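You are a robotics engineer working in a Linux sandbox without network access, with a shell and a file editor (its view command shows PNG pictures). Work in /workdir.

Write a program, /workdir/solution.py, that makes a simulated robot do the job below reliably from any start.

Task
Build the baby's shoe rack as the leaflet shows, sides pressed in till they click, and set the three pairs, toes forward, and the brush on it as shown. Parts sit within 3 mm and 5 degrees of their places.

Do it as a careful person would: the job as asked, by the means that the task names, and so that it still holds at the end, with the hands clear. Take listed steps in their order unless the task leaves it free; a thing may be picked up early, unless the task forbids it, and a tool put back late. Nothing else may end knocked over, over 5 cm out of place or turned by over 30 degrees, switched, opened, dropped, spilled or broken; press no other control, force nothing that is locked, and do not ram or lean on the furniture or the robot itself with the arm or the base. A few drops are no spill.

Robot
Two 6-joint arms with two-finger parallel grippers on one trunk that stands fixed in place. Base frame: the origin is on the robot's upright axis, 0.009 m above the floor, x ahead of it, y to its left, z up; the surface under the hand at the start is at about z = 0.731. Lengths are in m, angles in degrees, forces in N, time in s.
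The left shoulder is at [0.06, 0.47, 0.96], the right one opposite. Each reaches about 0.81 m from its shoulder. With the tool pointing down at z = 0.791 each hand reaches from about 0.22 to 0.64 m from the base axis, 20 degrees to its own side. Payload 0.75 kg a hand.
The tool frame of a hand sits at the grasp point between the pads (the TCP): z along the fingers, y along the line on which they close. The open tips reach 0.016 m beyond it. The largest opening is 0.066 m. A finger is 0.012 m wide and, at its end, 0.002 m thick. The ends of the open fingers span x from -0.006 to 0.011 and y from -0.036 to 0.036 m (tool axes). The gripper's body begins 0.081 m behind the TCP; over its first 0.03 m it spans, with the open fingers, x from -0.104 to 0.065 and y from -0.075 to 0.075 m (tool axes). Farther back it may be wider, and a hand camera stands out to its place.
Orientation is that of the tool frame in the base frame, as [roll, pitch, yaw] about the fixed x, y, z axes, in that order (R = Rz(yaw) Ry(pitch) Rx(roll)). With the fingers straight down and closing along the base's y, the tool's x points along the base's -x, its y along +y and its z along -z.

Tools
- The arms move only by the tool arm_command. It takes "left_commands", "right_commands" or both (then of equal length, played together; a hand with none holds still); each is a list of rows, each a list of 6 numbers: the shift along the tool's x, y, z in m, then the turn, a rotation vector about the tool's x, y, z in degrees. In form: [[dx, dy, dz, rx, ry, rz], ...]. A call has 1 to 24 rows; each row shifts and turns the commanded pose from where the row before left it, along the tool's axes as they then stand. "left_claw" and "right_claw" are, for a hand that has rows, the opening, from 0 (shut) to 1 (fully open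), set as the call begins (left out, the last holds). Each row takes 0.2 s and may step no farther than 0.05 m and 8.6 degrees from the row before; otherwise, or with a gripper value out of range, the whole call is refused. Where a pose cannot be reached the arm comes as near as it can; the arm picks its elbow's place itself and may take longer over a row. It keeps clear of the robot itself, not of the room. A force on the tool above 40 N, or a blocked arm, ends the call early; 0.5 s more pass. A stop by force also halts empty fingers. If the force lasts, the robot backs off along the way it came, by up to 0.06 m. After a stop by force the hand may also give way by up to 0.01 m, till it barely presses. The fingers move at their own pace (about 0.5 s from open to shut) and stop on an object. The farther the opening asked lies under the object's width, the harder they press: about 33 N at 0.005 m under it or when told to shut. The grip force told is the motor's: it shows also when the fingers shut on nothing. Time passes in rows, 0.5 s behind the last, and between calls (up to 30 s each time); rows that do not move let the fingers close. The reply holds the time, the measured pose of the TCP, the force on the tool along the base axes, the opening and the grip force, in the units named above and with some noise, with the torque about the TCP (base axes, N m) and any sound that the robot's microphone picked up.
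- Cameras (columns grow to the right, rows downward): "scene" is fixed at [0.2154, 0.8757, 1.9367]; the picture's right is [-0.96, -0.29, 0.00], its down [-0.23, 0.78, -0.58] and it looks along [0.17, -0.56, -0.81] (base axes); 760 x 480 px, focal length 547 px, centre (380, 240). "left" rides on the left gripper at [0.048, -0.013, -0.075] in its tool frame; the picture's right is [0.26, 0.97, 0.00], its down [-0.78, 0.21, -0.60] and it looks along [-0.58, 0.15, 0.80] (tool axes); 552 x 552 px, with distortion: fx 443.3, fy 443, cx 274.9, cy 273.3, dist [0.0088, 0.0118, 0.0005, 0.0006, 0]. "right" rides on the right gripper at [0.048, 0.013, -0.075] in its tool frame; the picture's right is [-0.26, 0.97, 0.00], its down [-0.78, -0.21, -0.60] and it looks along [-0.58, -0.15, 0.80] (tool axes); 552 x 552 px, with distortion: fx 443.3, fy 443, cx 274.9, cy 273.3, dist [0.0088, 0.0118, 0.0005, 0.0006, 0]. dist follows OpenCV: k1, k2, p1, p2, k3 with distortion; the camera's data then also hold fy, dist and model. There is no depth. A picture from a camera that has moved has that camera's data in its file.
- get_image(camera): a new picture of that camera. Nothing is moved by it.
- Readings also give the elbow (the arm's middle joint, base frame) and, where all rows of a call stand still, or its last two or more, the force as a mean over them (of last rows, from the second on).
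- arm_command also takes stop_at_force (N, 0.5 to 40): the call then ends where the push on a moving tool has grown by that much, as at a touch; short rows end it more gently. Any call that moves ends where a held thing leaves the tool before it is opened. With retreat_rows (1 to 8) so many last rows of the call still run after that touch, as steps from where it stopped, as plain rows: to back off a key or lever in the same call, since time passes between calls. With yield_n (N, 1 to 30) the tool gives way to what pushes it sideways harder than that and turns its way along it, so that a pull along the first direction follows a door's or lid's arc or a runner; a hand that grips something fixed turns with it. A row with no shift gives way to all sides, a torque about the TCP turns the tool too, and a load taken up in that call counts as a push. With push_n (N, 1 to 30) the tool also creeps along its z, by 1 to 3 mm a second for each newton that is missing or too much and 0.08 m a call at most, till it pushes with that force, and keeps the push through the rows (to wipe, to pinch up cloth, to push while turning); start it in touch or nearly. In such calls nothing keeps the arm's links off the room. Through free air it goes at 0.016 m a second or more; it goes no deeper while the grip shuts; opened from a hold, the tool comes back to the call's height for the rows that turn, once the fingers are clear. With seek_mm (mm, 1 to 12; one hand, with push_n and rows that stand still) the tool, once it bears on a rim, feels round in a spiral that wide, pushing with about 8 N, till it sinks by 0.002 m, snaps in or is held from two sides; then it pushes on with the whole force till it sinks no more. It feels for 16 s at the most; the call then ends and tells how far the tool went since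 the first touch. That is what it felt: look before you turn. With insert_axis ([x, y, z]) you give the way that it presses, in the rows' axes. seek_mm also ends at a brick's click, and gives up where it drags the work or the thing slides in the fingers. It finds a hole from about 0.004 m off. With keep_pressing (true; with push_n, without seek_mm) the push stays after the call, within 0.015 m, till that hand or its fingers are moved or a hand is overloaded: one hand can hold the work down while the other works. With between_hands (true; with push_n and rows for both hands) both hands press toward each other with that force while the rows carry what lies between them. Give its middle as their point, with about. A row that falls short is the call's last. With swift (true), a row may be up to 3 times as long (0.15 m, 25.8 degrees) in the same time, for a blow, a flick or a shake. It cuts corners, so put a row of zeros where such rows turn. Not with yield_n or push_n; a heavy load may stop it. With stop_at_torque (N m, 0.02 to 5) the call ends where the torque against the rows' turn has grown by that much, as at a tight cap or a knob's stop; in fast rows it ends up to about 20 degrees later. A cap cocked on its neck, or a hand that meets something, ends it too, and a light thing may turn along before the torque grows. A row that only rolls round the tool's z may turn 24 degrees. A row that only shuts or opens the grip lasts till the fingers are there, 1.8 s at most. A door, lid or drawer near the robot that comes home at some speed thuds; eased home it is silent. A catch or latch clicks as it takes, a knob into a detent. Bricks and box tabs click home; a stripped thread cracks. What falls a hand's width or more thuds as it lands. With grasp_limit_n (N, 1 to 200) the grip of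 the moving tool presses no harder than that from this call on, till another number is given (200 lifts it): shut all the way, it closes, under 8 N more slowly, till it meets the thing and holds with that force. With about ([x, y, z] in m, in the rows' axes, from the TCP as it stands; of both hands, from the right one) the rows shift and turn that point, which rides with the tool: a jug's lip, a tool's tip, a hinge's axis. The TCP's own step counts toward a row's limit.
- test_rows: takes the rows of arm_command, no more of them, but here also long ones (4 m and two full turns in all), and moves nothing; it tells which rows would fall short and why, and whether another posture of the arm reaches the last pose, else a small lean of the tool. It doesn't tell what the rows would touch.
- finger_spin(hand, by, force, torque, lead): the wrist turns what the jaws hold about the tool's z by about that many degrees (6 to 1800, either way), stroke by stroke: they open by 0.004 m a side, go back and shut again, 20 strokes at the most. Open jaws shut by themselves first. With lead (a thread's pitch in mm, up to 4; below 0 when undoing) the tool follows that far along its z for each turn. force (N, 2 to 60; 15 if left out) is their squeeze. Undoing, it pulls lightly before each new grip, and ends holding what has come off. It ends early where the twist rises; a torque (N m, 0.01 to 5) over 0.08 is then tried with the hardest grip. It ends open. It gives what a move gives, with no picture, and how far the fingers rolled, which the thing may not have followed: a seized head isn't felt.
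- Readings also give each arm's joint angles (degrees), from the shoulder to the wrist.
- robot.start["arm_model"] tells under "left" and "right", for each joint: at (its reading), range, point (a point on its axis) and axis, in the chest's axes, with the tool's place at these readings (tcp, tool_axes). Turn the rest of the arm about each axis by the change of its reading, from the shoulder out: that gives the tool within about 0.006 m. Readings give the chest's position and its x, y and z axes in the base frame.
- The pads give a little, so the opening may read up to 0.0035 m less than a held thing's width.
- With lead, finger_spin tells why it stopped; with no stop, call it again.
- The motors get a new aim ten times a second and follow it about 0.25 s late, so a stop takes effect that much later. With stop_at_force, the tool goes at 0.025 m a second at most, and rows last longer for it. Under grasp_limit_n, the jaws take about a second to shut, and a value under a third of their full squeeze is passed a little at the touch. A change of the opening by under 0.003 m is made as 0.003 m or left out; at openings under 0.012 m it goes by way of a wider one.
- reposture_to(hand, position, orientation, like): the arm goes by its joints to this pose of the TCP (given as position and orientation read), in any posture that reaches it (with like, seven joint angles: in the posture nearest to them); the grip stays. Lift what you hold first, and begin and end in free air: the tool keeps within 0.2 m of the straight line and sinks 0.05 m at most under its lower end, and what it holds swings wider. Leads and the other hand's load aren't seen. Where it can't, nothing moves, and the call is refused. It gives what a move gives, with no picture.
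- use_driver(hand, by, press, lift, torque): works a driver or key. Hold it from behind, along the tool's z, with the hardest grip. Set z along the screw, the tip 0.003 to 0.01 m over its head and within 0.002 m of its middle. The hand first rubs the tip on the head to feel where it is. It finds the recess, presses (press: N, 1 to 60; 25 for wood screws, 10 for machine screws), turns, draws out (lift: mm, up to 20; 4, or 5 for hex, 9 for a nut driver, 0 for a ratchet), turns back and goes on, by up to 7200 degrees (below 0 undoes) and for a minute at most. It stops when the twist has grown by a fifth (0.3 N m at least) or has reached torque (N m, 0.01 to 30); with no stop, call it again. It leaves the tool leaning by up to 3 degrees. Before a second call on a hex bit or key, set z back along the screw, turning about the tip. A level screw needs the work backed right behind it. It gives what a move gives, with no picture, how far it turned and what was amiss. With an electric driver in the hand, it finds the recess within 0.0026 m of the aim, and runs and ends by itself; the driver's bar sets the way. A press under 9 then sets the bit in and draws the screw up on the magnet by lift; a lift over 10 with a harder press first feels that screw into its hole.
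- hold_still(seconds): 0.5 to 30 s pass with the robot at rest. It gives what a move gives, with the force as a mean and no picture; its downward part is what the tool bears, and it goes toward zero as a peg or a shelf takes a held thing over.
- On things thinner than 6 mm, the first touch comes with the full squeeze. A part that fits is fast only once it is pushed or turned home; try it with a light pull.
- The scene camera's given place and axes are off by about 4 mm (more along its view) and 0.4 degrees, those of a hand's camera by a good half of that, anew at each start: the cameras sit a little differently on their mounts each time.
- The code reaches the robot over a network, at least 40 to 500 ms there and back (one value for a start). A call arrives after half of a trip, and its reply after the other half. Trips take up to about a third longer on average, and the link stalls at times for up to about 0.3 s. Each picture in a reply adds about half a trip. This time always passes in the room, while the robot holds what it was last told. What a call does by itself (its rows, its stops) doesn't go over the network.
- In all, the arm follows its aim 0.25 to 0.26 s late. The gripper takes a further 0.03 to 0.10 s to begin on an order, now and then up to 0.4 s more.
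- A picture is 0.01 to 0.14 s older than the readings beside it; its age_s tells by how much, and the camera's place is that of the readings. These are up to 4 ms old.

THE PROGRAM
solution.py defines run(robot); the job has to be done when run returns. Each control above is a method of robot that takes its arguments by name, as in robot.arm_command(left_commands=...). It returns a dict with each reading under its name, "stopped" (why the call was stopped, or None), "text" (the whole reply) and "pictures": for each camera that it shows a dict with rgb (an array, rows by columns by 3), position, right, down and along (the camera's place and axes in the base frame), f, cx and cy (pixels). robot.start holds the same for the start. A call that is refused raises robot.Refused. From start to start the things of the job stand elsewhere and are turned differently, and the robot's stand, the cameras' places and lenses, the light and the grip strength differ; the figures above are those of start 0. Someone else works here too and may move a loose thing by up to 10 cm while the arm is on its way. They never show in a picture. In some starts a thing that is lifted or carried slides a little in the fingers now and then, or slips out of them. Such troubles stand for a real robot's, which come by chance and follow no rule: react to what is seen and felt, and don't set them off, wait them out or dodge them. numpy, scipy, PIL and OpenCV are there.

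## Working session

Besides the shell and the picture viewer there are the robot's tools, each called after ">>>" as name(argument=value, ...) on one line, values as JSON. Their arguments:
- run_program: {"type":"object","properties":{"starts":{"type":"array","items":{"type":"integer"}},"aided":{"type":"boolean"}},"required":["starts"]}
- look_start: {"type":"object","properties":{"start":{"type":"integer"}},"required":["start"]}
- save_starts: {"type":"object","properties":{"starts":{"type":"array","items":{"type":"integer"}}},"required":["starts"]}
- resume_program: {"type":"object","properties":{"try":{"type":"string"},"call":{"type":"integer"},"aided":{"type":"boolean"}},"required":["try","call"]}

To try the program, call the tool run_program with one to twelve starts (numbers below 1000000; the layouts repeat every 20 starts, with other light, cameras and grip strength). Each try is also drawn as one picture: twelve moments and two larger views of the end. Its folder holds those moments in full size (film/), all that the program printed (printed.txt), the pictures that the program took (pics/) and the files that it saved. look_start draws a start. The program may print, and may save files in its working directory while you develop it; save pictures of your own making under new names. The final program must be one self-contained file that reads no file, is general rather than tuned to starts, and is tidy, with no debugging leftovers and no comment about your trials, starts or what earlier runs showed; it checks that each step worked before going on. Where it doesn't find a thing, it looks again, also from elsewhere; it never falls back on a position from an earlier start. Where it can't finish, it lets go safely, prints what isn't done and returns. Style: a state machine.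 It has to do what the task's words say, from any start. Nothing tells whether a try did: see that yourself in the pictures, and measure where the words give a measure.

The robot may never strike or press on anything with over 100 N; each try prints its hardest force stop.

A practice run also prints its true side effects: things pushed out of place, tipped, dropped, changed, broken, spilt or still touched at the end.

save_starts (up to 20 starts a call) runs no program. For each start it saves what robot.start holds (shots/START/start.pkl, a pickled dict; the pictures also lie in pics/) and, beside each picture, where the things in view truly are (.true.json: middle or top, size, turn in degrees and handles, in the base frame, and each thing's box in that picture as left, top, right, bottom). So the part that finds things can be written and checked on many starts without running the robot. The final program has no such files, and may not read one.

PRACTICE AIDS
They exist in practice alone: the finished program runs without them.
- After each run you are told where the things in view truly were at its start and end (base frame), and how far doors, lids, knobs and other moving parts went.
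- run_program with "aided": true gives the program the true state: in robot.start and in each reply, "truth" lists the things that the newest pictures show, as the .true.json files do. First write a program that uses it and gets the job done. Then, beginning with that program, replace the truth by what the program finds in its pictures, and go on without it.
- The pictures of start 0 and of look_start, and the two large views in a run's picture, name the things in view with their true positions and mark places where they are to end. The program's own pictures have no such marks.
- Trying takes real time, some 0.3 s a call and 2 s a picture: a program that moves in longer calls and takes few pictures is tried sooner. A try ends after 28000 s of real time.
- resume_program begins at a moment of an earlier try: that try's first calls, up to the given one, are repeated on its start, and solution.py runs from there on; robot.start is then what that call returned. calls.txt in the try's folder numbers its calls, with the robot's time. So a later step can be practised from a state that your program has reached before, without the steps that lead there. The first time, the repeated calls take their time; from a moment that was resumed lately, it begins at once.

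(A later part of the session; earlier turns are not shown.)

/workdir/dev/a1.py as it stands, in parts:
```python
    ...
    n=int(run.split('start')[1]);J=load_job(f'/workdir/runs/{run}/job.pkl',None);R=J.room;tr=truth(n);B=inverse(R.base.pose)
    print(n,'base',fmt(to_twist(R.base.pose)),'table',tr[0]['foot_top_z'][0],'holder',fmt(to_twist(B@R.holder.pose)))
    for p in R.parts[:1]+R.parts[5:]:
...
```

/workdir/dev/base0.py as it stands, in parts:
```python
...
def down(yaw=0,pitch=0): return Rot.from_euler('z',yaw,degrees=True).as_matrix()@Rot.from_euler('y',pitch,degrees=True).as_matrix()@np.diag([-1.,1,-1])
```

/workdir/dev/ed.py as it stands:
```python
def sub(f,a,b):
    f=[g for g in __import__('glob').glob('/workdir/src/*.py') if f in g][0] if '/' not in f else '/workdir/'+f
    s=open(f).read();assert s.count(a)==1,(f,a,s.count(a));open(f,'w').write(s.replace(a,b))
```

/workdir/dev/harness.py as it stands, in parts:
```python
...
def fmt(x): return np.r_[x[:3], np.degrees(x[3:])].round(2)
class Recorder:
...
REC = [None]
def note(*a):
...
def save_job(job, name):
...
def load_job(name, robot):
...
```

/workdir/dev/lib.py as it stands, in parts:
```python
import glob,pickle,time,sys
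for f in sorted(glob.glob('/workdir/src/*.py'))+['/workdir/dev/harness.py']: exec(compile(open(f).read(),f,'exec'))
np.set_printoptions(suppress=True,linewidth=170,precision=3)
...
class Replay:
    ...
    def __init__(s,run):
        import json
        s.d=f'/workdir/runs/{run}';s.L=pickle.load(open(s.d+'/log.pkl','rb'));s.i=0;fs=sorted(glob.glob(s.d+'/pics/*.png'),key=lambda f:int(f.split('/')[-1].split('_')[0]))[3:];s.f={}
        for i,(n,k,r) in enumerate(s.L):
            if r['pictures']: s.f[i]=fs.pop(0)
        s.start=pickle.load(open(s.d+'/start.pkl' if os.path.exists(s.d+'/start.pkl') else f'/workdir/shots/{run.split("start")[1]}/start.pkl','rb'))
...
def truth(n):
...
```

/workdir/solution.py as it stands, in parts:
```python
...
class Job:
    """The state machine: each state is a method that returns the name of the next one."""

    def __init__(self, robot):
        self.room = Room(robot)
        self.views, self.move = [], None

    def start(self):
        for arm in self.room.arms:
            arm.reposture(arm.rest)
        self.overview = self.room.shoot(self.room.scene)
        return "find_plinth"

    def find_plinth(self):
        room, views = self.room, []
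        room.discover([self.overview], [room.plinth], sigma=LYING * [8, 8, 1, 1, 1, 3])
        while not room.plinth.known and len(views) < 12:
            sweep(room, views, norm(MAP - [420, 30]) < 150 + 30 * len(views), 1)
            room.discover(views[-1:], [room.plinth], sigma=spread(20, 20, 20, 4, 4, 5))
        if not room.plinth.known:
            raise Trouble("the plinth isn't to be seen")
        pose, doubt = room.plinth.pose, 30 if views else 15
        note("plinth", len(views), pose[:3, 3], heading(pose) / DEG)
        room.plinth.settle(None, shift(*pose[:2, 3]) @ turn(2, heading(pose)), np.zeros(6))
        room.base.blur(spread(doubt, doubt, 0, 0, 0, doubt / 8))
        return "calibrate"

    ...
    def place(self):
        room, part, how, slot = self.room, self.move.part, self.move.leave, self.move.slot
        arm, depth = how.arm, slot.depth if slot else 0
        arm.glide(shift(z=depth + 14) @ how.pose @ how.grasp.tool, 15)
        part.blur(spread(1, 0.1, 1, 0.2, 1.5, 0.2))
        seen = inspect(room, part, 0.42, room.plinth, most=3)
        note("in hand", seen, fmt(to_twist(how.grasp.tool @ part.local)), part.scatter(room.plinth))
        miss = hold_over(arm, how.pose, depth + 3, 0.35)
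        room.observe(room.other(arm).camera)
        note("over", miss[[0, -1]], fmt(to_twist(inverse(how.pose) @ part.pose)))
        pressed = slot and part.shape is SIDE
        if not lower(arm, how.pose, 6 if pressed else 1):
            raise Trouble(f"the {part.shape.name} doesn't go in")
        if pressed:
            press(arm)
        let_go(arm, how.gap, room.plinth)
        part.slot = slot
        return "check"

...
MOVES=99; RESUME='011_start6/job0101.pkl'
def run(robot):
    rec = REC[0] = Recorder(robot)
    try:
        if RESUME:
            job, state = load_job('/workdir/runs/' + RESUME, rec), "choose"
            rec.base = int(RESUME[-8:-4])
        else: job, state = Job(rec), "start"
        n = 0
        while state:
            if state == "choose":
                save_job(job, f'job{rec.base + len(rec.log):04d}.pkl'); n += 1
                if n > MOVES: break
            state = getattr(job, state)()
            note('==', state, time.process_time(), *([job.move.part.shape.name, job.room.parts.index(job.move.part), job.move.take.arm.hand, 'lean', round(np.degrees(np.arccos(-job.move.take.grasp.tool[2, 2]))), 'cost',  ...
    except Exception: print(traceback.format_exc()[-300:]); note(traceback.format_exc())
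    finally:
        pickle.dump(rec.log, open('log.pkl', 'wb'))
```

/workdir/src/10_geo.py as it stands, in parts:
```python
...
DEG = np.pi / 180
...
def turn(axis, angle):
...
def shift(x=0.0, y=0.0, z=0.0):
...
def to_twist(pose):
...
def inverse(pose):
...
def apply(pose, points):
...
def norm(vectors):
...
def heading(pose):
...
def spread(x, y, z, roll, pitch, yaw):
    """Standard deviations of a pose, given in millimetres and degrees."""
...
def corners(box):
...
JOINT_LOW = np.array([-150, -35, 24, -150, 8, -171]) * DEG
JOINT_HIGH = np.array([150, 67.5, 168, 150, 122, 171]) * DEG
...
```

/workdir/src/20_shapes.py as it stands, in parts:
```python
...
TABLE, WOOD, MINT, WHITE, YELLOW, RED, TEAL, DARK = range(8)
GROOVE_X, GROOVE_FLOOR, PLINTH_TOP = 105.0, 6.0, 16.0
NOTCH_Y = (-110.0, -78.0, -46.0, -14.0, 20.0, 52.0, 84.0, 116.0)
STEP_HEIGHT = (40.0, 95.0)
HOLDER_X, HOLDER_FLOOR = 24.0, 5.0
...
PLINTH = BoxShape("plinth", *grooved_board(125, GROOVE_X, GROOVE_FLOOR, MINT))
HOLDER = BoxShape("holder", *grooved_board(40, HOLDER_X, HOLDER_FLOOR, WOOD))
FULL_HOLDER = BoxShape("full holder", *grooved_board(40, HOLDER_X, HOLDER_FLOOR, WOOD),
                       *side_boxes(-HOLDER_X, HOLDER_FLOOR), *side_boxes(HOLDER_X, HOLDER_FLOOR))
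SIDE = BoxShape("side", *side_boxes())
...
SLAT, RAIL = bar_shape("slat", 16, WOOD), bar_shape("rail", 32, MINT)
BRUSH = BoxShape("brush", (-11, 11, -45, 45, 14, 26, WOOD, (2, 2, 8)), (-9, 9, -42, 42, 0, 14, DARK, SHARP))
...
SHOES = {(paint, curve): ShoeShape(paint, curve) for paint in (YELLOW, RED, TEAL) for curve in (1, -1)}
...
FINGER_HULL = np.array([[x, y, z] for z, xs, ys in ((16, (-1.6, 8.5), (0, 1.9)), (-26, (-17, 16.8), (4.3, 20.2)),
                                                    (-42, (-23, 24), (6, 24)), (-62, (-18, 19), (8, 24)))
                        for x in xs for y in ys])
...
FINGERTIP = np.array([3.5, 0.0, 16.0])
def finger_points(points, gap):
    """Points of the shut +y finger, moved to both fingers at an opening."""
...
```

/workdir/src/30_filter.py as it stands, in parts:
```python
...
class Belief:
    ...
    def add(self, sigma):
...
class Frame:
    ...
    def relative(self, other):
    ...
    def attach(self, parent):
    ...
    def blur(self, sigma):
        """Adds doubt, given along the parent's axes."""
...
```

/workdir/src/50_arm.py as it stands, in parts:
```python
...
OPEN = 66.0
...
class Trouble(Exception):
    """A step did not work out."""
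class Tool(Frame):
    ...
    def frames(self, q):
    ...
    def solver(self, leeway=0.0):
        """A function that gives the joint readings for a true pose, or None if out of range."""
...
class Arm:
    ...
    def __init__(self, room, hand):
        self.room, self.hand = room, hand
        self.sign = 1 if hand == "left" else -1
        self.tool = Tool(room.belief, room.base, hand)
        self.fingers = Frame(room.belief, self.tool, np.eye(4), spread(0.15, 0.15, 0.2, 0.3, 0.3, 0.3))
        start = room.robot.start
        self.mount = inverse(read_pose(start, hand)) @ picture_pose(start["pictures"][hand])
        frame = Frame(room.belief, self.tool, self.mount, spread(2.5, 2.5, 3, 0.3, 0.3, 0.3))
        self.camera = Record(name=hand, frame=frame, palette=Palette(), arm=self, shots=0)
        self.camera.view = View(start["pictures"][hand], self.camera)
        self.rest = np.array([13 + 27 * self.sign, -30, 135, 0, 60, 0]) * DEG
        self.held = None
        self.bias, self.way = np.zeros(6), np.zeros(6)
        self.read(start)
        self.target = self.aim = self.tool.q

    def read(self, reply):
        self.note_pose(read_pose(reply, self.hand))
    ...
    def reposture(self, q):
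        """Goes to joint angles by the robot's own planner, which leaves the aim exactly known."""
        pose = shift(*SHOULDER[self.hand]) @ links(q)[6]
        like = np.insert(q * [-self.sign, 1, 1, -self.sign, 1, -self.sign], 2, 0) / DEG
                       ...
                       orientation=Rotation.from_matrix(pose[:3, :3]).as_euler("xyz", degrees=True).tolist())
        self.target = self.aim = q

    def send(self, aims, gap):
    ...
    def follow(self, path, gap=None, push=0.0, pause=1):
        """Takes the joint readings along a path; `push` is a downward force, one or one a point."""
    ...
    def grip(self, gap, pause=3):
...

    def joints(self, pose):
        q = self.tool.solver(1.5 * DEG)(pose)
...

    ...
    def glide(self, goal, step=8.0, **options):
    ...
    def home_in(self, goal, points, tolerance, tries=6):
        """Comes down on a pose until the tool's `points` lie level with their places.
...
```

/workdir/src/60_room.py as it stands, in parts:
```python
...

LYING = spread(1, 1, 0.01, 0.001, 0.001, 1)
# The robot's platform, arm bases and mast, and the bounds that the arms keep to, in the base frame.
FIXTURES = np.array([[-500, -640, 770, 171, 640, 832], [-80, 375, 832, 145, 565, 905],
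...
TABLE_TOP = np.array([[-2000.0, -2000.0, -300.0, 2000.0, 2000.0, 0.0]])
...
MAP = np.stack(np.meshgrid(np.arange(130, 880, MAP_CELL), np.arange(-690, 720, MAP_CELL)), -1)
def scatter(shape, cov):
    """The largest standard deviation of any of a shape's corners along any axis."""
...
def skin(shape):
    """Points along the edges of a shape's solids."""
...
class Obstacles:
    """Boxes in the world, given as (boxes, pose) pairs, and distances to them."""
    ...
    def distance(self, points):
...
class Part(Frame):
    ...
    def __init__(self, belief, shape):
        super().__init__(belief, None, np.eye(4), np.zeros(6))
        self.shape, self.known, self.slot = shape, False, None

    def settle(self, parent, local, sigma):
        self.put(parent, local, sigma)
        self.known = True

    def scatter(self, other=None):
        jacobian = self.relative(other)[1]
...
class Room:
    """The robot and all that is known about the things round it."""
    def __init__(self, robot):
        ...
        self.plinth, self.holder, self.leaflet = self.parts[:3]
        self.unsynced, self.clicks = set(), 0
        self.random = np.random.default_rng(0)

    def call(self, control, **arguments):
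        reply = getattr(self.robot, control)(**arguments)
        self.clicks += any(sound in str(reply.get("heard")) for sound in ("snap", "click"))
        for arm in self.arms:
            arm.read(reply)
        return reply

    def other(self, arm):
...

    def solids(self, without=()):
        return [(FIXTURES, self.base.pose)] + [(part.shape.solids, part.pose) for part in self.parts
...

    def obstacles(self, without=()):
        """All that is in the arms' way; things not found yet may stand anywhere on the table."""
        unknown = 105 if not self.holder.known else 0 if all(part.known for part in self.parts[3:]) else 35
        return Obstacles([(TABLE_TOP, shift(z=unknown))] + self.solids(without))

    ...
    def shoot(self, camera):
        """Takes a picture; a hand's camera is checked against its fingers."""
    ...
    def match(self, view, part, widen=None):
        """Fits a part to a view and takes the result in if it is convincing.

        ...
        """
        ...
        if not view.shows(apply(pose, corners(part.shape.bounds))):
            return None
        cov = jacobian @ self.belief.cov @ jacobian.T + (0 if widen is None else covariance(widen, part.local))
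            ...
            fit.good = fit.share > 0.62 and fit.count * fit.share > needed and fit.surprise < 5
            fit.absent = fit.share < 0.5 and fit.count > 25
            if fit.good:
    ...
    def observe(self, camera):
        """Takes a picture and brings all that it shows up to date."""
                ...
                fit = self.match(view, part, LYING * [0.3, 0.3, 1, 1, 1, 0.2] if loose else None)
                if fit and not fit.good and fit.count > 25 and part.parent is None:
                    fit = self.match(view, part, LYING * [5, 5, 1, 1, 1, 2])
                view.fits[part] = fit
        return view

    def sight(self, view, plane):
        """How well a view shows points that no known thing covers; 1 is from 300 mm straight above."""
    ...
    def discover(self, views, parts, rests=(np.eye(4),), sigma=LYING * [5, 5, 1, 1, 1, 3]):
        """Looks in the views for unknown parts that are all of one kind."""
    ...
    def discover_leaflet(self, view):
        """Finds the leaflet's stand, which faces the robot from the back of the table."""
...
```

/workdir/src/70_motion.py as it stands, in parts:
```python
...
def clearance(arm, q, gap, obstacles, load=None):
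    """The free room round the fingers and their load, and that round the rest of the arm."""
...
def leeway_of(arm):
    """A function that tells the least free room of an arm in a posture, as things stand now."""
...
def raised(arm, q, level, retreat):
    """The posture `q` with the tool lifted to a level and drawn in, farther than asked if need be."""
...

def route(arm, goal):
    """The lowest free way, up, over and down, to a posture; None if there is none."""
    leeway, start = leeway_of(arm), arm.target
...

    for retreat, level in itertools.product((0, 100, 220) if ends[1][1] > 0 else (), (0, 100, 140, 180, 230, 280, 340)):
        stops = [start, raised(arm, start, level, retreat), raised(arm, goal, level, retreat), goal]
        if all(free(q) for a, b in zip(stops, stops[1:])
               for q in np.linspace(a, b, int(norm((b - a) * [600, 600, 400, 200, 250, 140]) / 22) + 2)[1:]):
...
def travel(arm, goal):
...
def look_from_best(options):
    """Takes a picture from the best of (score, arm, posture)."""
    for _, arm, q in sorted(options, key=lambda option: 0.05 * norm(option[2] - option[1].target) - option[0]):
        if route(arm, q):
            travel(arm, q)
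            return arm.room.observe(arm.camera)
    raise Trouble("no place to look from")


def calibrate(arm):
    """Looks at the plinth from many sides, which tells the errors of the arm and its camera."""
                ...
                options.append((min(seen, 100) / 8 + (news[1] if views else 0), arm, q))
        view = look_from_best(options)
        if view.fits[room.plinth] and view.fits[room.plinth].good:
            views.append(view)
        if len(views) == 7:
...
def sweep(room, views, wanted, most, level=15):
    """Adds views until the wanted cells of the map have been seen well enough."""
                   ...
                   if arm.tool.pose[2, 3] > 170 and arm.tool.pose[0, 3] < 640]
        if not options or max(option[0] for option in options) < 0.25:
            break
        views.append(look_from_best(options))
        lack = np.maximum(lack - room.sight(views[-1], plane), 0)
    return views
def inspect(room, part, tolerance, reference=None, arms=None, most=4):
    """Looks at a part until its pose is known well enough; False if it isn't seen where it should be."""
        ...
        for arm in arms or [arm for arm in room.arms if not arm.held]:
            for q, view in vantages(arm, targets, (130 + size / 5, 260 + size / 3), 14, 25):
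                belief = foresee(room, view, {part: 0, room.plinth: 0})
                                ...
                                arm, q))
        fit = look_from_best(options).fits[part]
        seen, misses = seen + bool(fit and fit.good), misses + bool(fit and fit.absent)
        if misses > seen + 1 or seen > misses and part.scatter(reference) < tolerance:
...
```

```bash
cd /workdir; git init -q 2>/dev/null; cp -r src /tmp/src_v1; cat > src/75_plan.py <<'E'


# ---------------------------------------------------------------- planning

APPROACH = 60.0
DETOUR = 3.5
TIER = GROOVE_FLOOR + np.array(STEP_HEIGHT)


class Slot:
    """A place on the plinth; `depth` is how far a part runs between others on its way down into it."""

    def __init__(self, shape, x, y, z, depth):
        self.shape, self.depth = shape, depth
        turns = (0, np.pi) if shape in (SLAT, RAIL, BRUSH) else (0,)
        self.poses = [shift(x, y, z) @ turn(2, angle) for angle in turns]

    def error(self, pose):
        """How far a pose on the plinth is from this place, in millimetres; 5 degrees count as 3 mm."""
        offsets = [inverse(goal) @ pose for goal in self.poses]
        offset, box = max(offsets, key=lambda offset: offset[0, 0]), corners(self.shape.bounds)
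        moved = apply(offset, box) - box
        return max(norm(moved.mean(0)), 0.6 * norm(to_twist(offset)[3:]) / DEG, 0.7 * norm(moved).max())


def bar_slots(shape, notches):
    return [Slot(shape, 0, NOTCH_Y[notch], TIER[notch // 4] - 16, 16) for notch in notches]


def pair_slots(paint, x, y, z):
    return [Slot(SHOES[paint, curve], x - 24 * curve, y, z, 15) for curve in (1, -1)]


STEPS = [[Slot(SIDE, x, 0, GROOVE_FLOOR, PLINTH_TOP - GROOVE_FLOOR) for x in (-GROOVE_X, GROOVE_X)],
         bar_slots(SLAT, (0, 1, 2, 4, 5, 6)),
         bar_slots(RAIL, (3, 7)),
         pair_slots(RED, -50, -76.5, TIER[0]) + pair_slots(YELLOW, 50, -76.5, TIER[0]),
         pair_slots(TEAL, -50, 53.5, TIER[1]),
         [Slot(BRUSH, 50, 52, TIER[1], 2)]]


def grasps_of(yaw, width, top, depth, contacts, most_roll=36):
    """Ways to hold a part by a cross-section, handiest first; a contact is (x, y, cost).

    The hand may lean along the part. It may also roll round it, which gives more reach: then one
    fingertip bears low on the near face and the other finger on the far upper edge.
    """
    grasps = []
    for (x, y, cost), flip, roll, lean in itertools.product(
            contacts, (0, 180), (0, 8, -8, 16, -16, 24, -24, 30, -30, 36, -36), range(-60, 61, 10)):
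        sin, cos = abs(np.sin(roll * DEG)), np.cos(roll * DEG)
        low = max(top - (depth + width * sin) / cos, 1.7 + 4 * sin + 5.1 * cos * abs(np.sin(lean * DEG)))
        gap = width / cos + max(0, (top - low) * cos - width * sin) * max(0, sin / cos - 0.1)
        tool = (shift(x, y) @ turn(2, (yaw + flip) * DEG) @ shift(0, -np.sign(roll) * width / 2, low)
                @ turn(0, roll * DEG) @ shift(y=np.sign(roll) * gap / 2) @ turn(1, (180 + lean) * DEG))
        if abs(roll) <= most_roll:
            grasps.append(Record(width=gap, tool=tool @ shift(*-FINGERTIP), firm=abs(roll) <= 16 and cost < 3,
                                 cost=cost + (lean / 30) ** 2 + (abs(roll) / 8) ** 1.5))
    return sorted(grasps, key=lambda grasp: grasp.cost)


GRASPS = {"side": grasps_of(90, 10, 95, 23, [(0, 34, 0), (0, 16, 1), (0, 55, 1.5)], 0),
          "slat": grasps_of(0, 16, 16, 9, [(x, 0, abs(x) / 20) for x in (0, 30, -30, 65, -65, 100, -100)]),
          "rail": grasps_of(0, 16, 32, 10, [(x, 0, abs(x) / 15) for x in (0, 25, -25, 55, -55)]),
          "shoe": grasps_of(90, 28.5, 24, 13, [(0, 12, 0), (0, 27, 1), (0, 38, 3)]),
          "brush": grasps_of(90, 22, 26, 8, [(0, y, abs(y) / 16) for y in (0, 16, -16, 32, -32)])}
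# Round one of a side's teeth, with the fingertips on the floors of the notches: this can't slip in a push.
TOOTH_GRASPS = grasps_of(0, 15, 95, 6, [(0, 36, 0)], 0)


def stance(arm, pose, grasp, obstacles):
    """What it costs an arm to take or leave a part in a pose, and how far to open; None if it can't."""
    tool, solve = pose @ grasp.tool, arm.tool.solver()
    low = solve(tool)
    high = None if low is None else solve(shift(z=APPROACH) @ tool)
    if high is None or np.abs(high - low).max() > 45 * DEG:
        return None
    fingers, body = clearance(arm, low, grasp.width + 4, obstacles)
    if fingers < 1.5 or body < 4:
        return None
    body = min(body, *clearance(arm, high, OPEN, obstacles))
    if body < 4:
        return None
    margin, play = max((min(play, 4, 1.3 * clearance(arm, low, grasp.width + 2 * play, obstacles)[0]), play)
                       for play in (2, 3, 4.5, 7))
    strain = max(0, 45 - high[2] / DEG, 45 - low[2] / DEG) / 20 + max(0, 25 - min(low[4], high[4]) / DEG) / 15
    return Record(arm=arm, grasp=grasp, pose=pose, play=play, gap=grasp.width + 2 * play,
                  cost=grasp.cost / 2 + 0.6 * (4 - margin) + max(0, 20 - body) / 10 + strain)


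def stances(room, poses, grasps, obstacles, slack=2.5, limit=np.inf):
    """The stances that cost at most `slack` more than the cheapest, in the order of their cost."""
    found = []
    for grasp, arm, pose in itertools.product(grasps, room.arms, poses):
        if grasp.cost / 2 > limit:
            break
        option = stance(arm, pose, grasp, obstacles)
        if option:
            found.append(option)
            limit = min(limit, option.cost + slack)
    return sorted((option for option in found if option.cost <= limit), key=lambda option: option.cost)


def takes_of(room, part):
    """The ways to take a part, or the way in which it is held."""
    for arm in room.arms:
        if arm.held is part:
            return [Record(arm=arm, cost=0, grasp=Record(width=arm.gap + 1, tool=inverse(part.local), cost=0,
                                                         firm=arm.grasp.firm))]
    return stances(room, [part.pose], GRASPS[part.shape.name], room.obstacles([part]))


def best_pair(firsts, poses, obstacles, limit=np.inf):
    """The cheapest (cost, first, second) that joins a stance to one with the same hold in one of the poses."""
    best = (limit, None, None)
    for first in firsts:
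        for pose in poses if first.cost + first.grasp.cost / 2 < best[0] else ():
            second = stance(first.arm, pose, first.grasp, obstacles)
            if second and first.cost + second.cost < best[0]:
                best = (first.cost + second.cost, first, second)
    return best


def resting_spots(room, part, on_rack):
    """Yields free places where a part can wait: on the table, or also on the plinth or a tier."""
    filled = sum(other.slot is not None for other in room.pieces)
    plinth, uniform = room.plinth.pose, room.random.uniform
    others = Obstacles(room.solids([part]))
    outline = skin(part.shape)
    outline[:, 2] = np.maximum(outline[:, 2], 14)
    for attempt in range(4000):
        flip = turn(2, np.pi * room.random.integers(2))
        if on_rack and attempt % 3 == 0 and filled < 2:
            pose = plinth @ shift(uniform(-50, 50), 0, PLINTH_TOP) @ turn(2, uniform(-90, 90) * DEG) @ flip
            room_needed = 12
        elif on_rack and attempt % 3 == 0 and filled >= 10:
            y, z = ((-80, TIER[0]), (50, TIER[1]))[attempt % 2]
            pose, room_needed = plinth @ shift(uniform(-85, 85), y, z) @ turn(2, uniform(-35, 35) * DEG) @ flip, 3
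        else:
            pose = shift(uniform(room.front + 20, 680), uniform(-480, 480)) @ turn(2, uniform(0, np.pi)) @ flip
            room_needed = 12 if apply(pose, outline)[:, 0].min() > room.front else np.inf
        if others.distance(apply(pose, outline)).min() > room_needed:
            yield pose


def plan_move(room, part, slot):
    """The move that brings a part to a slot, or to a spot from which it can be brought there, if any."""
    obstacles, takes = room.obstacles([part]), takes_of(room, part)
    goals = [room.plinth.pose @ pose for pose in slot.poses]
    cost, take, leave = best_pair([take for take in takes if take.grasp.firm], goals, obstacles)
    move = take and Record(part=part, slot=slot, cost=cost, take=take, leave=leave)
    if takes and cost > DETOUR + takes[0].cost:
        leaves = stances(room, goals, [grasp for grasp in GRASPS[part.shape.name] if grasp.firm], obstacles)
        for spot in itertools.islice(resting_spots(room, part, True), 150 if leaves else 0):
            usable = [take for take in takes[:40] if take.grasp.firm or spot[2, 3] < 20]
            there, take, leave = best_pair(usable, [spot], obstacles, cost - DETOUR - leaves[0].cost)
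            onward, final, _ = best_pair(leaves[:40] if take else [], [spot], obstacles, cost - DETOUR - there)
            if final:
                cost = there + onward + DETOUR
                move = Record(part=part, slot=None, cost=cost, take=take, leave=leave)
    return move


def future_obstacles(room, part):
    """The obstacles with the rack as it will stand when a part's turn has come."""
    last = max(i for i, step in enumerate(STEPS) if any(slot.shape is part.shape for slot in step))
    return room.obstacles([part], [(slot.shape.solids, room.plinth.pose @ slot.poses[0])
                                   for step in STEPS[:last + 1] for slot in step])


def effort(room, part, pose, obstacles, limit=np.inf):
    """What it costs at least to take a part from a pose."""
    return min((take.cost for take in stances(room, [pose], GRASPS[part.shape.name], obstacles, 0, limit)),
               default=np.inf)


def gets_walled_in(room, part):
    later = effort(room, part, part.pose, future_obstacles(room, part))
    return later > 1.5 and later > effort(room, part, part.pose, room.obstacles([part])) + 1.2


def plan_parking(room, part):
    """The move that brings a part to a spot on the table where it will be easy to take, if any."""
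    obstacles, later, takes = room.obstacles([part]), future_obstacles(room, part), takes_of(room, part)
    cost, move = np.inf, None
    for spot in itertools.islice(resting_spots(room, part, False), 200 if takes else 0):
        there, take, leave = best_pair(takes[:40], [spot], obstacles, cost)
        onward = 2 * effort(room, part, spot, later, min(3, (cost - there) / 2)) if take else np.inf
        if there + onward < cost:
            cost = there + onward
            move = Record(part=part, slot=None, cost=cost, take=take, leave=leave)
    return move


def over_plinth(room, part):
    points = apply(part.relative(room.plinth)[0], skin(part.shape))
    return ((np.abs(points[:, :2]) < PLINTH.bounds[3:5] - 4).all(1) & (points[:, 2] > 20)).any()


def moves_toward(room, slots):
    """Yields what might be done next toward filling the slots, most urgent first; None where it can't."""
    loose = [part for part in room.pieces if not part.slot]
    due = [part for part in loose if any(slot.shape is part.shape for slot in slots)]
    middle = np.mean([part.home for part in due], 0)
    slots = sorted(slots, key=lambda slot: -norm((room.plinth.pose @ slot.poses[0])[:3, 3] - middle))
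    held = [arm.held for arm in room.arms if arm.held]
    for part in held or [part for part in loose if over_plinth(room, part)]:
        here = part.relative(room.plinth)[0]
        for slot in sorted(slots, key=lambda slot: min(slot.error(here), 15)):
            if slot.shape is part.shape:
                yield plan_move(room, part, slot)
        yield plan_parking(room, part)
    if held:
        return
    for part in loose:
        if part.shape is not SIDE and gets_walled_in(room, part):
            yield plan_parking(room, part)
    for slot in slots:
        moves = [plan_move(room, part, slot) for part in due if part.shape is slot.shape]
        yield min(filter(None, moves), key=lambda move: move.cost, default=None)
    for part in sorted(loose, key=lambda part: min(norm(part.pose[:3, 3] - other.pose[:3, 3]) for other in due)):
        yield plan_parking(room, part)
E
cat > src/80_skills.py <<'E'


# ------------------------------------------------------------------ skills

def rise(arm, height=APPROACH):
    """Goes straight up, as far as the arm can."""
    start, solve = arm.tool.frames(arm.target)[6], arm.tool.solver(DEG)
    path = [solve(shift(z=z) @ start) for z in height * np.array([0.04, 0.12, 0.25, 0.45, 0.7, 1])]
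    arm.follow([arm.target] + [q for q in path if q is not None])


def confirm(arm, part):
    """Makes sure with the hand's camera that a part lies where it is thought to."""
    arm.room.observe(arm.camera)
    if part.misses:
        raise Trouble(f"the {part.shape.name} isn't where it was")


def take(part, how):
    """Comes down round a part and shuts the fingers on it."""
    arm = how.arm
    travel(arm, arm.joints(shift(z=APPROACH) @ part.pose @ how.grasp.tool))
    confirm(arm, part)
    tool = part.pose @ how.grasp.tool
    tips = apply(tool, np.vstack(finger_points(FINGER_HULL[:4], how.gap)))
    over = apply(part.pose, corners(part.shape.bounds))[:, 2].max() - tips[:, 2].min() + 8
    arm.glide(shift(z=over) @ tool, 15, gap=how.gap)
    miss = arm.home_in(shift(z=over) @ tool, corners([-15, 0, 16, 20, 0, 16]), min(1.0, how.play / 4))
    confirm(arm, part)
    arm.glide(tool, 6, pause=2)
    note("take", "hover miss", miss[0], "at grasp", fmt(to_twist(inverse(part.pose @ how.grasp.tool) @ arm.tool.pose)), arm.force)
    if arm.tool.pose[2, 3] > tool[2, 3] + 4.5:
        raise Trouble(f"the fingers don't get round the {part.shape.name}")
    part.attach(arm.tool)
    part.blur(spread(0.5, 1.5, 0.5, 1.5, 1, 1.5) * (1 if how.grasp.firm else 3))
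    arm.held, arm.grasp = part, copy.copy(how.grasp)
    arm.grip(0, 4)
    note("closed", arm.gap, "of", how.grasp.width)
    check_hold(arm)


def check_hold(arm):
    if not arm.holds():
        raise Trouble(f"the {arm.hand} hand doesn't hold the {arm.held.shape.name}")


def watch_load(arm, cameras, slide=1.0):
    """Looks at the held part, which may have slid in the fingers."""
    check_hold(arm)
    arm.held.blur(slide * spread(2, 0.1, 2, 0.2, 2, 0.2))
    for camera in cameras:
        arm.room.observe(camera)
    note("in hand", fmt(to_twist(arm.grasp.tool @ arm.held.local)), arm.held.scatter(arm.tool), "gap", arm.gap)


def hold_over(arm, goal, height, tolerance):
    """Brings the held part right above a pose on the plinth, until the cameras agree that it is there."""
    room, part = arm.room, arm.held
    foot = corners(part.shape.bounds * [0.85, 0.95, 0, 0.85, 0.95, 0])
    for _ in range(3):
        tool = shift(z=height) @ room.plinth.pose @ goal @ inverse(part.local)
        arm.glide(tool, 15, pause=0)
        arm.home_in(tool, apply(part.local, foot), tolerance)
        watch_load(arm, [arm.camera, room.other(arm).camera], 0.2)
        miss = apply(part.relative(room.plinth)[0], foot) - apply(shift(z=height) @ goal, foot)
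        note("over", miss[[0, -1]])
        if norm(miss * [1, 1, 0.4]).max() < 3.5 * tolerance:
            break


def lower(arm, pose, enough):
    """Lowers the held part to a pose, feeling round for the way in where it catches."""
    part, radius = arm.held, 0.0
    tool = pose @ inverse(part.local)

    def height():
        return apply(arm.tool.pose, FINGERTIP)[2] - apply(tool, FINGERTIP)[2]

    while height() > enough and radius < (3.1 if height() > 2.5 else 0.1):
        before = height()
        level = max(before - 5.5, -1.5)
        if radius:
            phases = np.linspace(0, 3 * np.pi, 16)
            swing = radius * np.sin(phases / 3) ** 0.4 * np.array([np.cos(phases), np.sin(phases)])
            arm.follow([arm.joints(shift(x, y, level) @ tool) for x, y in swing.T], pause=2)
        else:
            arm.glide(shift(z=level) @ tool, 2.5, pause=2)
        if radius: note("lower", radius, level, "h", height(), fmt(to_twist(inverse(pose) @ part.pose)), arm.force)
        radius = 0.0 if height() < before - 1.5 else radius + 0.75
    note("lowered", height(), fmt(to_twist(inverse(pose) @ part.pose)), arm.force)
    return height() < max(enough, 2.5)


def press(arm):
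    """Pushes straight down, harder and harder, until something clicks or the fingers slip."""
    room, force, q, level = arm.room, 10, arm.tool.q, arm.tool.pose[2, 3]
    for _ in range(12):
        if room.clicked or arm.force[2] > 34 or norm(arm.force) > 36 or arm.tool.pose[2, 3] < level - 9:
            break
        arm.follow([q] * 2, push=force, pause=2)
        force += min(5, 37 - norm(arm.force))
    note("press", room.clicked, force, arm.force, arm.tool.pose[2, 3] - level)
    arm.follow([arm.tool.q], pause=2)
    room.plinth.blur(LYING * [0.5, 0.5, 0, 0, 0, 0.15])


def let_go(arm, gap):
    """Opens the fingers and draws them off upward."""
    part = arm.held
    arm.follow([arm.tool.q], pause=1)
    part.attach(arm.room.plinth if over_plinth(arm.room, part) else None)
    part.blur(spread(1, 1, 2, 2, 2, 1) * (1 if arm.grasp.firm else 3))
    arm.held = None
    arm.grip(gap, 4)
    rise(arm)
E
cat > src/90_job.py <<'E'


# --------------------------------------------------------------------- job

WORK_AREA = (MAP[..., 0] > 195) & (MAP[..., 0] < 770) & (np.abs(MAP[..., 1] - 10) < 550)
MOST_MOVES, MOST_TROUBLES, MOST_SEARCHES = 70, 25, 6


class Job:
    """The state machine: each state is a method that returns the name of the next one."""

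    def __init__(self, robot):
        self.room = Room(robot)
        self.views, self.move = [], None
        self.moves = self.troubles = self.searches = 0

    def start(self):
        for arm in self.room.arms:
            arm.reposture(arm.rest)
        self.overview = self.room.shoot(self.room.scene)
        return "find_plinth"

    def find_plinth(self):
        room, views = self.room, []
        room.discover([self.overview], [room.plinth], sigma=LYING * [8, 8, 1, 1, 1, 3])
        while not room.plinth.known and len(views) < 12:
            sweep(room, views, norm(MAP - [420, 30]) < 150 + 30 * len(views), 1)
            room.discover(views[-1:], [room.plinth], sigma=spread(20, 20, 20, 4, 4, 5))
        if not room.plinth.known:
            raise Trouble("the plinth isn't to be seen")
        pose, doubt = room.plinth.pose, 30 if views else 15
        note("plinth", len(views), pose[:3, 3], heading(pose) / DEG)
        room.plinth.settle(None, shift(*pose[:2, 3]) @ turn(2, heading(pose)), np.zeros(6))
        room.base.blur(spread(doubt, doubt, 0, 0, 0, doubt / 8))
        room.front = pose[0, 3] - 135
        return "calibrate"

    def calibrate(self):
        room = self.room
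        self.views = [view for arm in room.arms for view in calibrate(arm)[2:]]
        room.match(self.overview, room.plinth)
        self.overview.pose = room.scene.frame.pose
        room.discover_leaflet(self.overview)
        note("leaflet", room.leaflet.known, room.leaflet.pose[:3, 3])
        return "survey"

    def survey(self):
        """Looks for all that is missing: first round where it was last, then everywhere."""
        room, area = self.room, WORK_AREA
        if self.moves and self.searches % 3 < 2:
            area = np.any([norm(MAP - part.pose[:2, 3]) < 190 for part in room.missing()], 0) & (MAP[..., 0] > 185)
        views, self.views = sweep(room, self.views, area, 12), []
        if not room.plinth.known:
            room.discover(views, [room.plinth])
        if not room.holder.known:
            room.holder.shape = FULL_HOLDER
            room.discover(views, [room.holder])
            room.holder.shape = HOLDER
            for side, x in zip(room.pieces, (-HOLDER_X, HOLDER_X)) if room.holder.known else ():
                side.settle(room.holder, shift(x, 0, HOLDER_FLOOR), spread(0.4, 0.6, 0.5, 0.05, 1, 0.1))
        missing = [part for part in room.pieces if not part.known and (part.shape is not SIDE or room.holder.known)]
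        for _, group in itertools.groupby(missing, lambda part: (part.shape.name, part.shape.paint)):
            room.discover(views, list(group))
        note("missing", [i for i, p in enumerate(room.parts) if not p.known])
        self.searches = self.searches + 1 if room.missing() else 0
        return "choose" if self.searches < MOST_SEARCHES else "finish"

    def choose(self):
        """Settles what is in doubt, then plans the next move."""
        room = self.room
        for part in [room.plinth] + room.pieces:
            if part.known and part.misses > 1 and not part.slot and not room.holder_of(part):
                part.known = inspect(room, part, np.inf)
        if room.missing():
            return "survey"
        filled = [part.slot for part in room.pieces]
        slots = next(filter(None, ([slot for slot in step if slot not in filled] for step in STEPS)), None)
        if not slots:
            return "review"
        self.move, self.moves = next(filter(None, moves_toward(room, slots)), None), self.moves + 1
        if not self.move or self.moves > MOST_MOVES:
            return "finish"
        self.move.goal = inverse(room.plinth.pose) @ self.move.leave.pose
        return "carry" if self.move.take.arm.held else "pick"

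    def pick(self):
        part, how = self.move.part, self.move.take
        if not inspect(self.room, part, 0.6, arms=[how.arm], most=2) and part.misses:
            part.misses += 1
            return "choose"
        take(part, how)
        rise(how.arm)
        return "carry"

    def carry(self):
        room, move, arm = self.room, self.move, self.move.take.arm
        watch_load(arm, [arm.camera])
        travel(arm, arm.joints(shift(z=APPROACH) @ room.plinth.pose @ move.goal @ inverse(move.part.local)))
        watch_load(arm, [arm.camera])
        return "insert" if move.slot else "set_down"

    def set_down(self):
        room, move, arm = self.room, self.move, self.move.take.arm
        hold_over(arm, move.goal, 8, 1.2)
        lower(arm, room.plinth.pose @ move.goal, 1)
        let_go(arm, move.leave.gap)
        move.part.flatten(move.leave.pose[2, 3])
        return "check"

    def insert(self):
        room, move, part, arm = self.room, self.move, self.move.part, self.move.take.arm
        tolerance = 0.35 if part.shape in (SIDE, SLAT, RAIL) else 0.5
        arm.glide(shift(z=move.slot.depth + 14) @ room.plinth.pose @ move.goal @ inverse(part.local), 15)
        room.observe(arm.camera)
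        inspect(room, part, 1.2 * tolerance, room.plinth, most=3)
        note("inspected", fmt(to_twist(arm.grasp.tool @ part.local)), part.scatter(room.plinth))
        if part.misses > 1 or room.plinth.misses > 1:
            raise Trouble(f"the {part.shape.name} isn't seen over its place")
        hold_over(arm, move.goal, move.slot.depth + 3, tolerance)
        room.clicked = False
        if not lower(arm, room.plinth.pose @ move.goal, 6 if part.shape is SIDE else 1):
            raise Trouble(f"the {part.shape.name} doesn't go in")
        if part.shape is SIDE:
            press(arm)
        let_go(arm, move.leave.gap)
        if part.shape is SIDE:
            part.settle(room.plinth, move.goal, spread(0.5, 0.5, 2, 0.5, 3, 0.3))
        return "seat" if part.shape is SIDE and not room.clicked else "check"

    def seat(self):
        """Presses a side home that slid through the fingers before it clicked."""
        room, part = self.room, self.move.part
        inspect(room, part, 0.7)
        ways = stances(room, [part.pose], TOOTH_GRASPS, room.obstacles([part]))
        if not ways:
            raise Trouble("the side can't be pressed")
        how = ways[0]
        how.gap = how.grasp.width + 11
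        take(part, how)
        how.arm.glide(shift(z=2) @ room.plinth.pose @ self.move.goal @ inverse(part.local), 3)
        press(how.arm)
        let_go(how.arm, how.gap)
        part.settle(room.plinth, self.move.goal, spread(0.5, 0.5, 2, 0.5, 3, 0.3))
        return "check"

    def check(self):
        """Looks whether the part lies where it was left, and whether that is near enough to its slot."""
        room, part, slot = self.room, self.move.part, self.move.slot
        seen = [room.observe(arm.camera).fits[part] for arm in room.arms]
        if not any(fit and fit.good for fit in seen) or slot and part.scatter(room.plinth) > 0.9:
            part.known = inspect(room, part, 0.9, room.plinth) or not part.misses
        if slot and part.shape is SIDE and room.clicked:
            part.known, part.slot = True, slot
        elif slot and part.known and slot.error(part.relative(room.plinth)[0]) < 2:
            part.slot = slot
        note("PLACED" if part.slot else "LEFT", part.shape.name, fmt(to_twist(inverse(self.move.goal) @ part.relative(room.plinth)[0])), part.scatter(room.plinth))
        return "choose"

    def review(self):
        """Looks over the finished rack for anything that was nudged since it was set down."""
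        room = self.room
        free = [part for part in room.pieces if part.shape not in (SIDE, SLAT, RAIL)]
        for part in free:
            part.blur(LYING * [1.5, 1.5, 1, 1, 1, 2])
        for part in free:
            if part.scatter(room.plinth) > 0.9:
                part.known = inspect(room, part, 0.9, room.plinth) or not part.misses
        for part in free:
            note("review", part.shape.name, part.known, part.slot.error(part.local), fmt(to_twist(inverse(part.slot.poses[0]) @ part.local)))
            if not part.known or part.slot.error(part.local) > 2.5:
                part.slot = None
        return "finish" if all(part.slot for part in free) else "choose"

    def recover(self):
        """Gets the hands into free air after a trouble, and notes a part that was lost."""
        for arm in self.room.arms:
            if arm.held:
                arm.grip(0)
                if not arm.holds():
                    arm.held.attach(None)
                    arm.held.misses, arm.held = 2, None
                    arm.grip(arm.gap + 6)
            if leeway_of(arm)(arm.target) < 15:
                rise(arm)
            if not arm.synced:
                arm.reposture(arm.target)
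        return "choose"

    def finish(self):
        for arm in self.room.arms:
            travel(arm, arm.rest)


def run(robot):
    job, state = Job(robot), "start"
    while state:
        try:
            state = getattr(job, state)()
        except Trouble as trouble:
            print(f"{state}: {trouble}")
            job.troubles += 1
            state = "recover" if job.troubles < MOST_TROUBLES else None if state == "finish" else "finish"
E
cat > dev/run_dev.py <<'E'
def run(robot):
    rec = REC[0] = Recorder(robot)
    try:
        if RESUME:
            job, state = load_job('/workdir/runs/' + RESUME, rec), "choose"
            rec.base = int(RESUME[-8:-4]); upgrade(job)
        else: job, state = Job(rec), "start"
        n = 0
        while state:
            if state == "choose":
                save_job(job, f'job{rec.base + len(rec.log):04d}.pkl'); n += 1
                if n > MOVES: break
            last = state
            try: state = getattr(job, state)()
            except Trouble as t:
                note('TROUBLE', state, t); job.troubles += 1
                state = "recover" if job.troubles < 8 and state != 'finish' else None
            if last == 'choose' and state in ('pick', 'carry'):
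                m = job.move; g = m.take.grasp
                note('==', state, f't={rec.t:.0f} cpu={time.process_time():.0f}', m.part.shape.name, job.room.parts.index(m.part), m.take.arm.hand, gdesc(g), 'cost', m.cost, 'from', m.part.pose[:3, 3].round(), 'SLOT' if m.slot else 'to', (m.goal if m.slot else m.leave.pose)[:3, 3].round())
            elif state in ('survey', 'seat', 'review', 'finish'): note('==', state, f't={rec.t:.0f}')
        print('placed', sum(bool(p.slot) for p in job.room.pieces), 'moves', job.moves, 'troubles', job.troubles)
        save_job(job, 'end.pkl')
    except Exception: print(traceback.format_exc()[-200:]); note(traceback.format_exc()[-900:])
    finally:
        pickle.dump(rec.log, open('log.pkl', 'wb'))
E
cat >> dev/harness.py <<'E'
def gdesc(g):
    t = g.tool; return f'lean{np.degrees(np.arctan2(t[2, 0], -t[2, 2])):.0f} roll{np.degrees(np.arcsin(t[2, 1])):.0f} at{apply(t, FINGERTIP).round()}'
def upgrade(job):
    new = Job(job.room.robot) if len(job.room.robot.start.get('pictures', ())) == 3 else None
    R = job.room
    for k, v in dict(moves=0, troubles=0, searches=0).items(): job.__dict__.setdefault(k, v)
    for k, v in dict(pieces=R.parts[3:], clicked=False, front=R.plinth.pose[0, 3] - 135).items(): R.__dict__.setdefault(k, v)
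    for p in R.parts:
        for k, v in dict(misses=0, home=p.pose[:3, 3]).items(): p.__dict__.setdefault(k, v)
    for a in R.arms:
        for k, v in dict(synced=True, grasp=None).items(): a.__dict__.setdefault(k, v)
    job.troubles = 0
E
cd dev; python3 - <<'E'
from ed import sub
sub('dev/harness.py',"    new = Job(job.room.robot) if len(job.room.robot.start.get('pictures', ())) == 3 else None\n","")
sub('50_arm','''        self.held = None
''','''        self.held = self.grasp = None
        self.synced = False
''')
sub('50_arm','''        self.target = self.aim = q
''','''        self.target, self.aim, self.synced = q, q, True
''')
sub('50_arm','''                self.target = self.aim = self.tool.q
                self.room.unsynced.add(self)
''','''                self.target, self.aim, self.synced = self.tool.q, self.tool.q, False
''')
sub('50_arm','''    def joints(self, pose):''','''    def holds(self):
        return abs(self.gap + 1 - self.grasp.width) < max(5, 0.33 * self.grasp.width)

    def joints(self, pose):''')
sub('60_room','''        self.shape, self.known, self.slot = shape, False, None
''','''        self.shape, self.known, self.slot = shape, False, None
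        self.misses, self.home = 0, None
''')
sub('60_room','''        self.known = True

''','''        self.known, self.misses = True, 0
        if self.home is None:
            self.home = self.pose[:3, 3]

    def flatten(self, level):
        """Takes the part to stand upright on a level."""
        pose = shift(*self.pose[:2, 3], level) @ turn(2, heading(self.pose))
        self.settle(self.parent, self.local @ inverse(self.pose) @ pose, spread(3, 3, 0.2, 0.2, 0.2, 3))

''')
sub('60_room','''        self.unsynced, self.clicks = set(), 0
''','''        self.pieces = self.parts[3:]
        self.clicked, self.front = False, None
''')
sub('60_room','''        reply = getattr(self.robot, control)(**arguments)
        self.clicks += any''','''        try:
            reply = getattr(self.robot, control)(**arguments)
        except self.robot.Refused as refusal:
            raise Trouble(f"{control} was refused: {refusal}") from refusal
        self.clicked |= any''')
sub('60_room','''    def solids(self''','''    def holder_of(self, part):
        return next((arm for arm in self.arms if arm.held is part), None)

    def missing(self):
        return [part for part in self.parts if not part.known and part is not self.leaflet]

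    def solids(self''')
sub('60_room','''    def obstacles(self, without=()):''','''    def obstacles(self, without=(), more=()):''')
sub('60_room','''0 if all(part.known for part in self.parts[3:]) else 35
        return Obstacles([(TABLE_TOP, shift(z=unknown))] + self.solids(without))''','''35 if self.missing() else 0
        return Obstacles([(TABLE_TOP, shift(z=unknown)), *self.solids(without), *more])''')
sub('60_room','''                if fit and not fit.good and fit.count > 25 and part.parent is None:
                    fit = self.match(view, part, LYING * [5, 5, 1, 1, 1, 2])
                view.fits[part] = fit
''','''                if fit and not fit.good and fit.count > 18 and not part.slot:
                    fit = self.match(view, part, SLID if self.holder_of(part) else LYING * [5, 5, 1, 1, 1, 2])
                if fit:
                    part.misses = 0 if fit.good else part.misses + fit.absent
                view.fits[part] = fit
''')
sub('60_room','''LYING = spread(1, 1, 0.01, 0.001, 0.001, 1)
''','''LYING, SLID = spread(1, 1, 0.01, 0.001, 0.001, 1), spread(5, 1, 5, 3, 6, 2)
''')
sub('60_room','fit.absent = fit.share < 0.5 and fit.count > 25','fit.absent = fit.share < 0.5 and fit.count > 18')
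sub('70_motion','''def route(arm, goal):
    """The lowest free way, up, over and down, to a posture; None if there is none."""''','''def detours(arm, ends):
    """Yields pairs of postures to pass between two ends: up, over and down at first, then at random."""
    for retreat, level in itertools.product((0, 100, 220), (0, 100, 140, 180, 230, 280, 340)):
        yield [raised(arm, q, level, retreat) for q in ends]
    random = arm.room.random
    for _ in range(150):
        yield [np.clip(q + random.uniform(0, 0.7) * (arm.rest - q + random.normal(0, 0.4, 6)), JOINT_LOW, JOINT_HIGH)
               for q in ends]


def route(arm, goal):
    """A free way to a posture, as low as may be; None if there is none."""''')
sub('70_motion','''    for retreat, level in itertools.product((0, 100, 220) if ends[1][1] > 0 else (), (0, 100, 140, 180, 230, 280, 340)):
        stops = [start, raised(arm, start, level, retreat), raised(arm, goal, level, retreat), goal]
''','''    for between in detours(arm, (start, goal)) if ends[1][1] > 0 else ():
        stops = [start, *between, goal]
''')
sub('70_motion','''    """Takes a picture from the best of (score, arm, posture)."""''','''    """Takes a picture from the best of (score, arm, posture) that can be got to, if any."""''')
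sub('70_motion','''    raise Trouble("no place to look from")''','''    return None''')
sub('70_motion','''        if view.fits[room.plinth] and view.fits[room.plinth].good:''','''        if view and view.fits[room.plinth] and view.fits[room.plinth].good:''')
sub('70_motion','''        if not options or max(option[0] for option in options) < 0.25:
            break
        views.append(look_from_best(options))
        lack = np.maximum(lack - room.sight(views[-1], plane), 0)''','''        view = look_from_best([option for option in options if option[0] > 0.25])
        if not view:
            break
        views.append(view)
        lack = np.maximum(lack - room.sight(view, plane), 0)''')
sub('70_motion','(130 + size / 5, 260 + size / 3), 14, 25)','(130 + size / 5, 260 + size / 3), 40, 20)')
sub('70_motion','''        fit = look_from_best(options).fits[part]
''','''        view = look_from_best(options)
        fit = view and view.fits[part]
''')
sub('70_motion','''        if route(arm, q):
            travel(arm, q)
''','''        path = route(arm, q)
        if path:
            arm.follow(path, OPEN)
''')
E
cat > p1.py <<'E'
from lib import *
def truth_room(n):
    st=pickle.load(open(f'/workdir/shots/{n}/start.pkl','rb'));tr=truth(n);R=Room(Record(start=st,get_image=lambda camera:st));R.base.nominal=shift(z=-tr[0]['foot_top_z'][0]*1e3)
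    v=R.shoot(R.scene)
    for t in tr:
        nm=[k for k in('plinth','slat','rail','brush','shoe','side') if k in t['name']][0];c=[p for p in R.parts if p.shape.name==nm and not p.known]
        if nm!='side' and c: c[0].settle(None,shift(*np.array(t['centre'][:2])*1e3)@turn(2,(t['yaw']+180*(nm=='shoe'))*DEG),LYING)
    R.match(v,R.plinth);R.discover_leaflet(v);R.front=R.plinth.pose[0,3]-135
    O=Obstacles(R.solids());R.holder.settle(None,max((shift(*R.plinth.pose[:3,3]+[x,y,0])@turn(2,a*DEG) for x in range(-60,61,15) for y in range(-230,-180,10) for a in range(-104,-73,3)),key=lambda P:O.distance(apply(P,skin(HOLDER))).min()),LYING)
    for side, x in zip(R.parts[3:5], (-HOLDER_X, HOLDER_X)): side.settle(R.holder, shift(x, 0, HOLDER_FLOOR), LYING)
    return R
def simulate(R):
    s=''
    for k in range(40):
        filled=[p.slot for p in R.pieces]
        slots = next(filter(None, ([slot for slot in step if slot not in filled] for step in STEPS)), None)
        if not slots: return s+f' DONE {k}'
        m=next(filter(None, moves_toward(R, slots)), None)
        if not m: return s+f' FAIL {slots[0].shape.name}'
        g=gdesc(m.take.grasp).split()
        if not m.slot or m.cost>4 or g[1] not in('roll0','roll-0'): s+=f' {m.part.shape.name[:2]}{R.parts.index(m.part)}{m.take.arm.hand[0].upper()}{g[0][4:]}/{g[1][4:]}({m.cost:.0f})'+('' if m.slot else f'>z{m.leave.pose[2,3]:.0f}')
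        else: s+='.'
        m.part.settle(None,m.leave.pose,LYING);m.part.slot=m.slot
    return s+' LOOP'
if __name__=='__main__':
  for n in map(int,sys.argv[1:]):
    R=truth_room(n);t=time.time();print(f'{n} L{int(R.leaflet.known)}:',simulate(R),round(time.time()-t),'s',flush=True)
E
export OMP_NUM_THREADS=1 OPENBLAS_NUM_THREADS=1; (timeout 560 python3 p1.py 0 1 2 3 4 5 6 7 8 9 > /tmp/p1a.txt 2>&1 &) ; timeout 560 python3 p1.py 10 11 12 13 14 15 16 17 18 19 > /tmp/p1b.txt 2>&1; sleep 5; cat /tmp/p1a.txt /tmp/p1b.txt
```

```text
0 L1: ......... ra12L-0/-16(3) sh15R-0/0(4)>z46. sh16R-0/0(4)>z46. sh13R10/-8(1) sh14R-40/0(6)>z101. sh17R20/0(4)>z101. sh18R-30/0(5)>z101. br19R30/-8(2) DONE 22 18 s
1 L1:  br19L30/0(1)>z0 si3R30/0(4)>z16......... ra12L-0/16(3).. sh13R30/30(15)>z0.. sh17R-40/0(5)>z101. sh18R-30/0(6)>z101.. DONE 22 18 s
10 L1:  br19L-30/0(1)>z0 si3R-0/0(4)>z16..... sl6L-0/-8(1) sl7L-0/8(1) sl5L-0/-16(9). ra12L-0/16(3) sh15R-0/0(4)>z46.... sh18R-20/0(4)>z101. br19L-0/0(0)>z0 br19L-0/0(0)>z0 br19L-0/0(0)>z0 br19L-0/0(0)>z0 br19L-0/0(0)>z0 br19L-0/0(0)>z0 br19L-0/0(0)>z0 br19L-0/0(0)>z0 br19L-0/0(0)>z0 br19L-0/0(0)>z0 br19L-0/0(0)>z0 br19L-0/0(0)>z0 br19L-0/0(0)>z0 br19L-0/0(0)>z0 br19L-0/0(0)>z0 br19L-0/0(0)>z0 br19L-0/0(0)>z0 br19L-0/0(0)>z0 br19L-0/0(0)>z0 br19L-0/0(0)>z0 br19L-0/0(0)>z0 LOOP 39 s
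Traceback (most recent call last):
  File "/workdir/dev/p1.py", line 27, in <module>
    R=truth_room(n);t=time.time();print(f'{n} L{int(R.leaflet.known)}:',simulate(R),round(time.time()-t),'s',flush=True)
                                                                        ~~~~~~~~^^^
  File "/workdir/dev/p1.py", line 18, in simulate
    m=next(filter(None, moves_toward(R, slots)), None)
  File "/workdir/src/75_plan.py", line 204, in moves_toward
    middle = np.mean([part.home for part in due], 0)
ValueError: setting an array element with a sequence. The requested array has an inhomogeneous shape after 1 dimensions. The detected shape was (6,) + inhomogeneous part.
```

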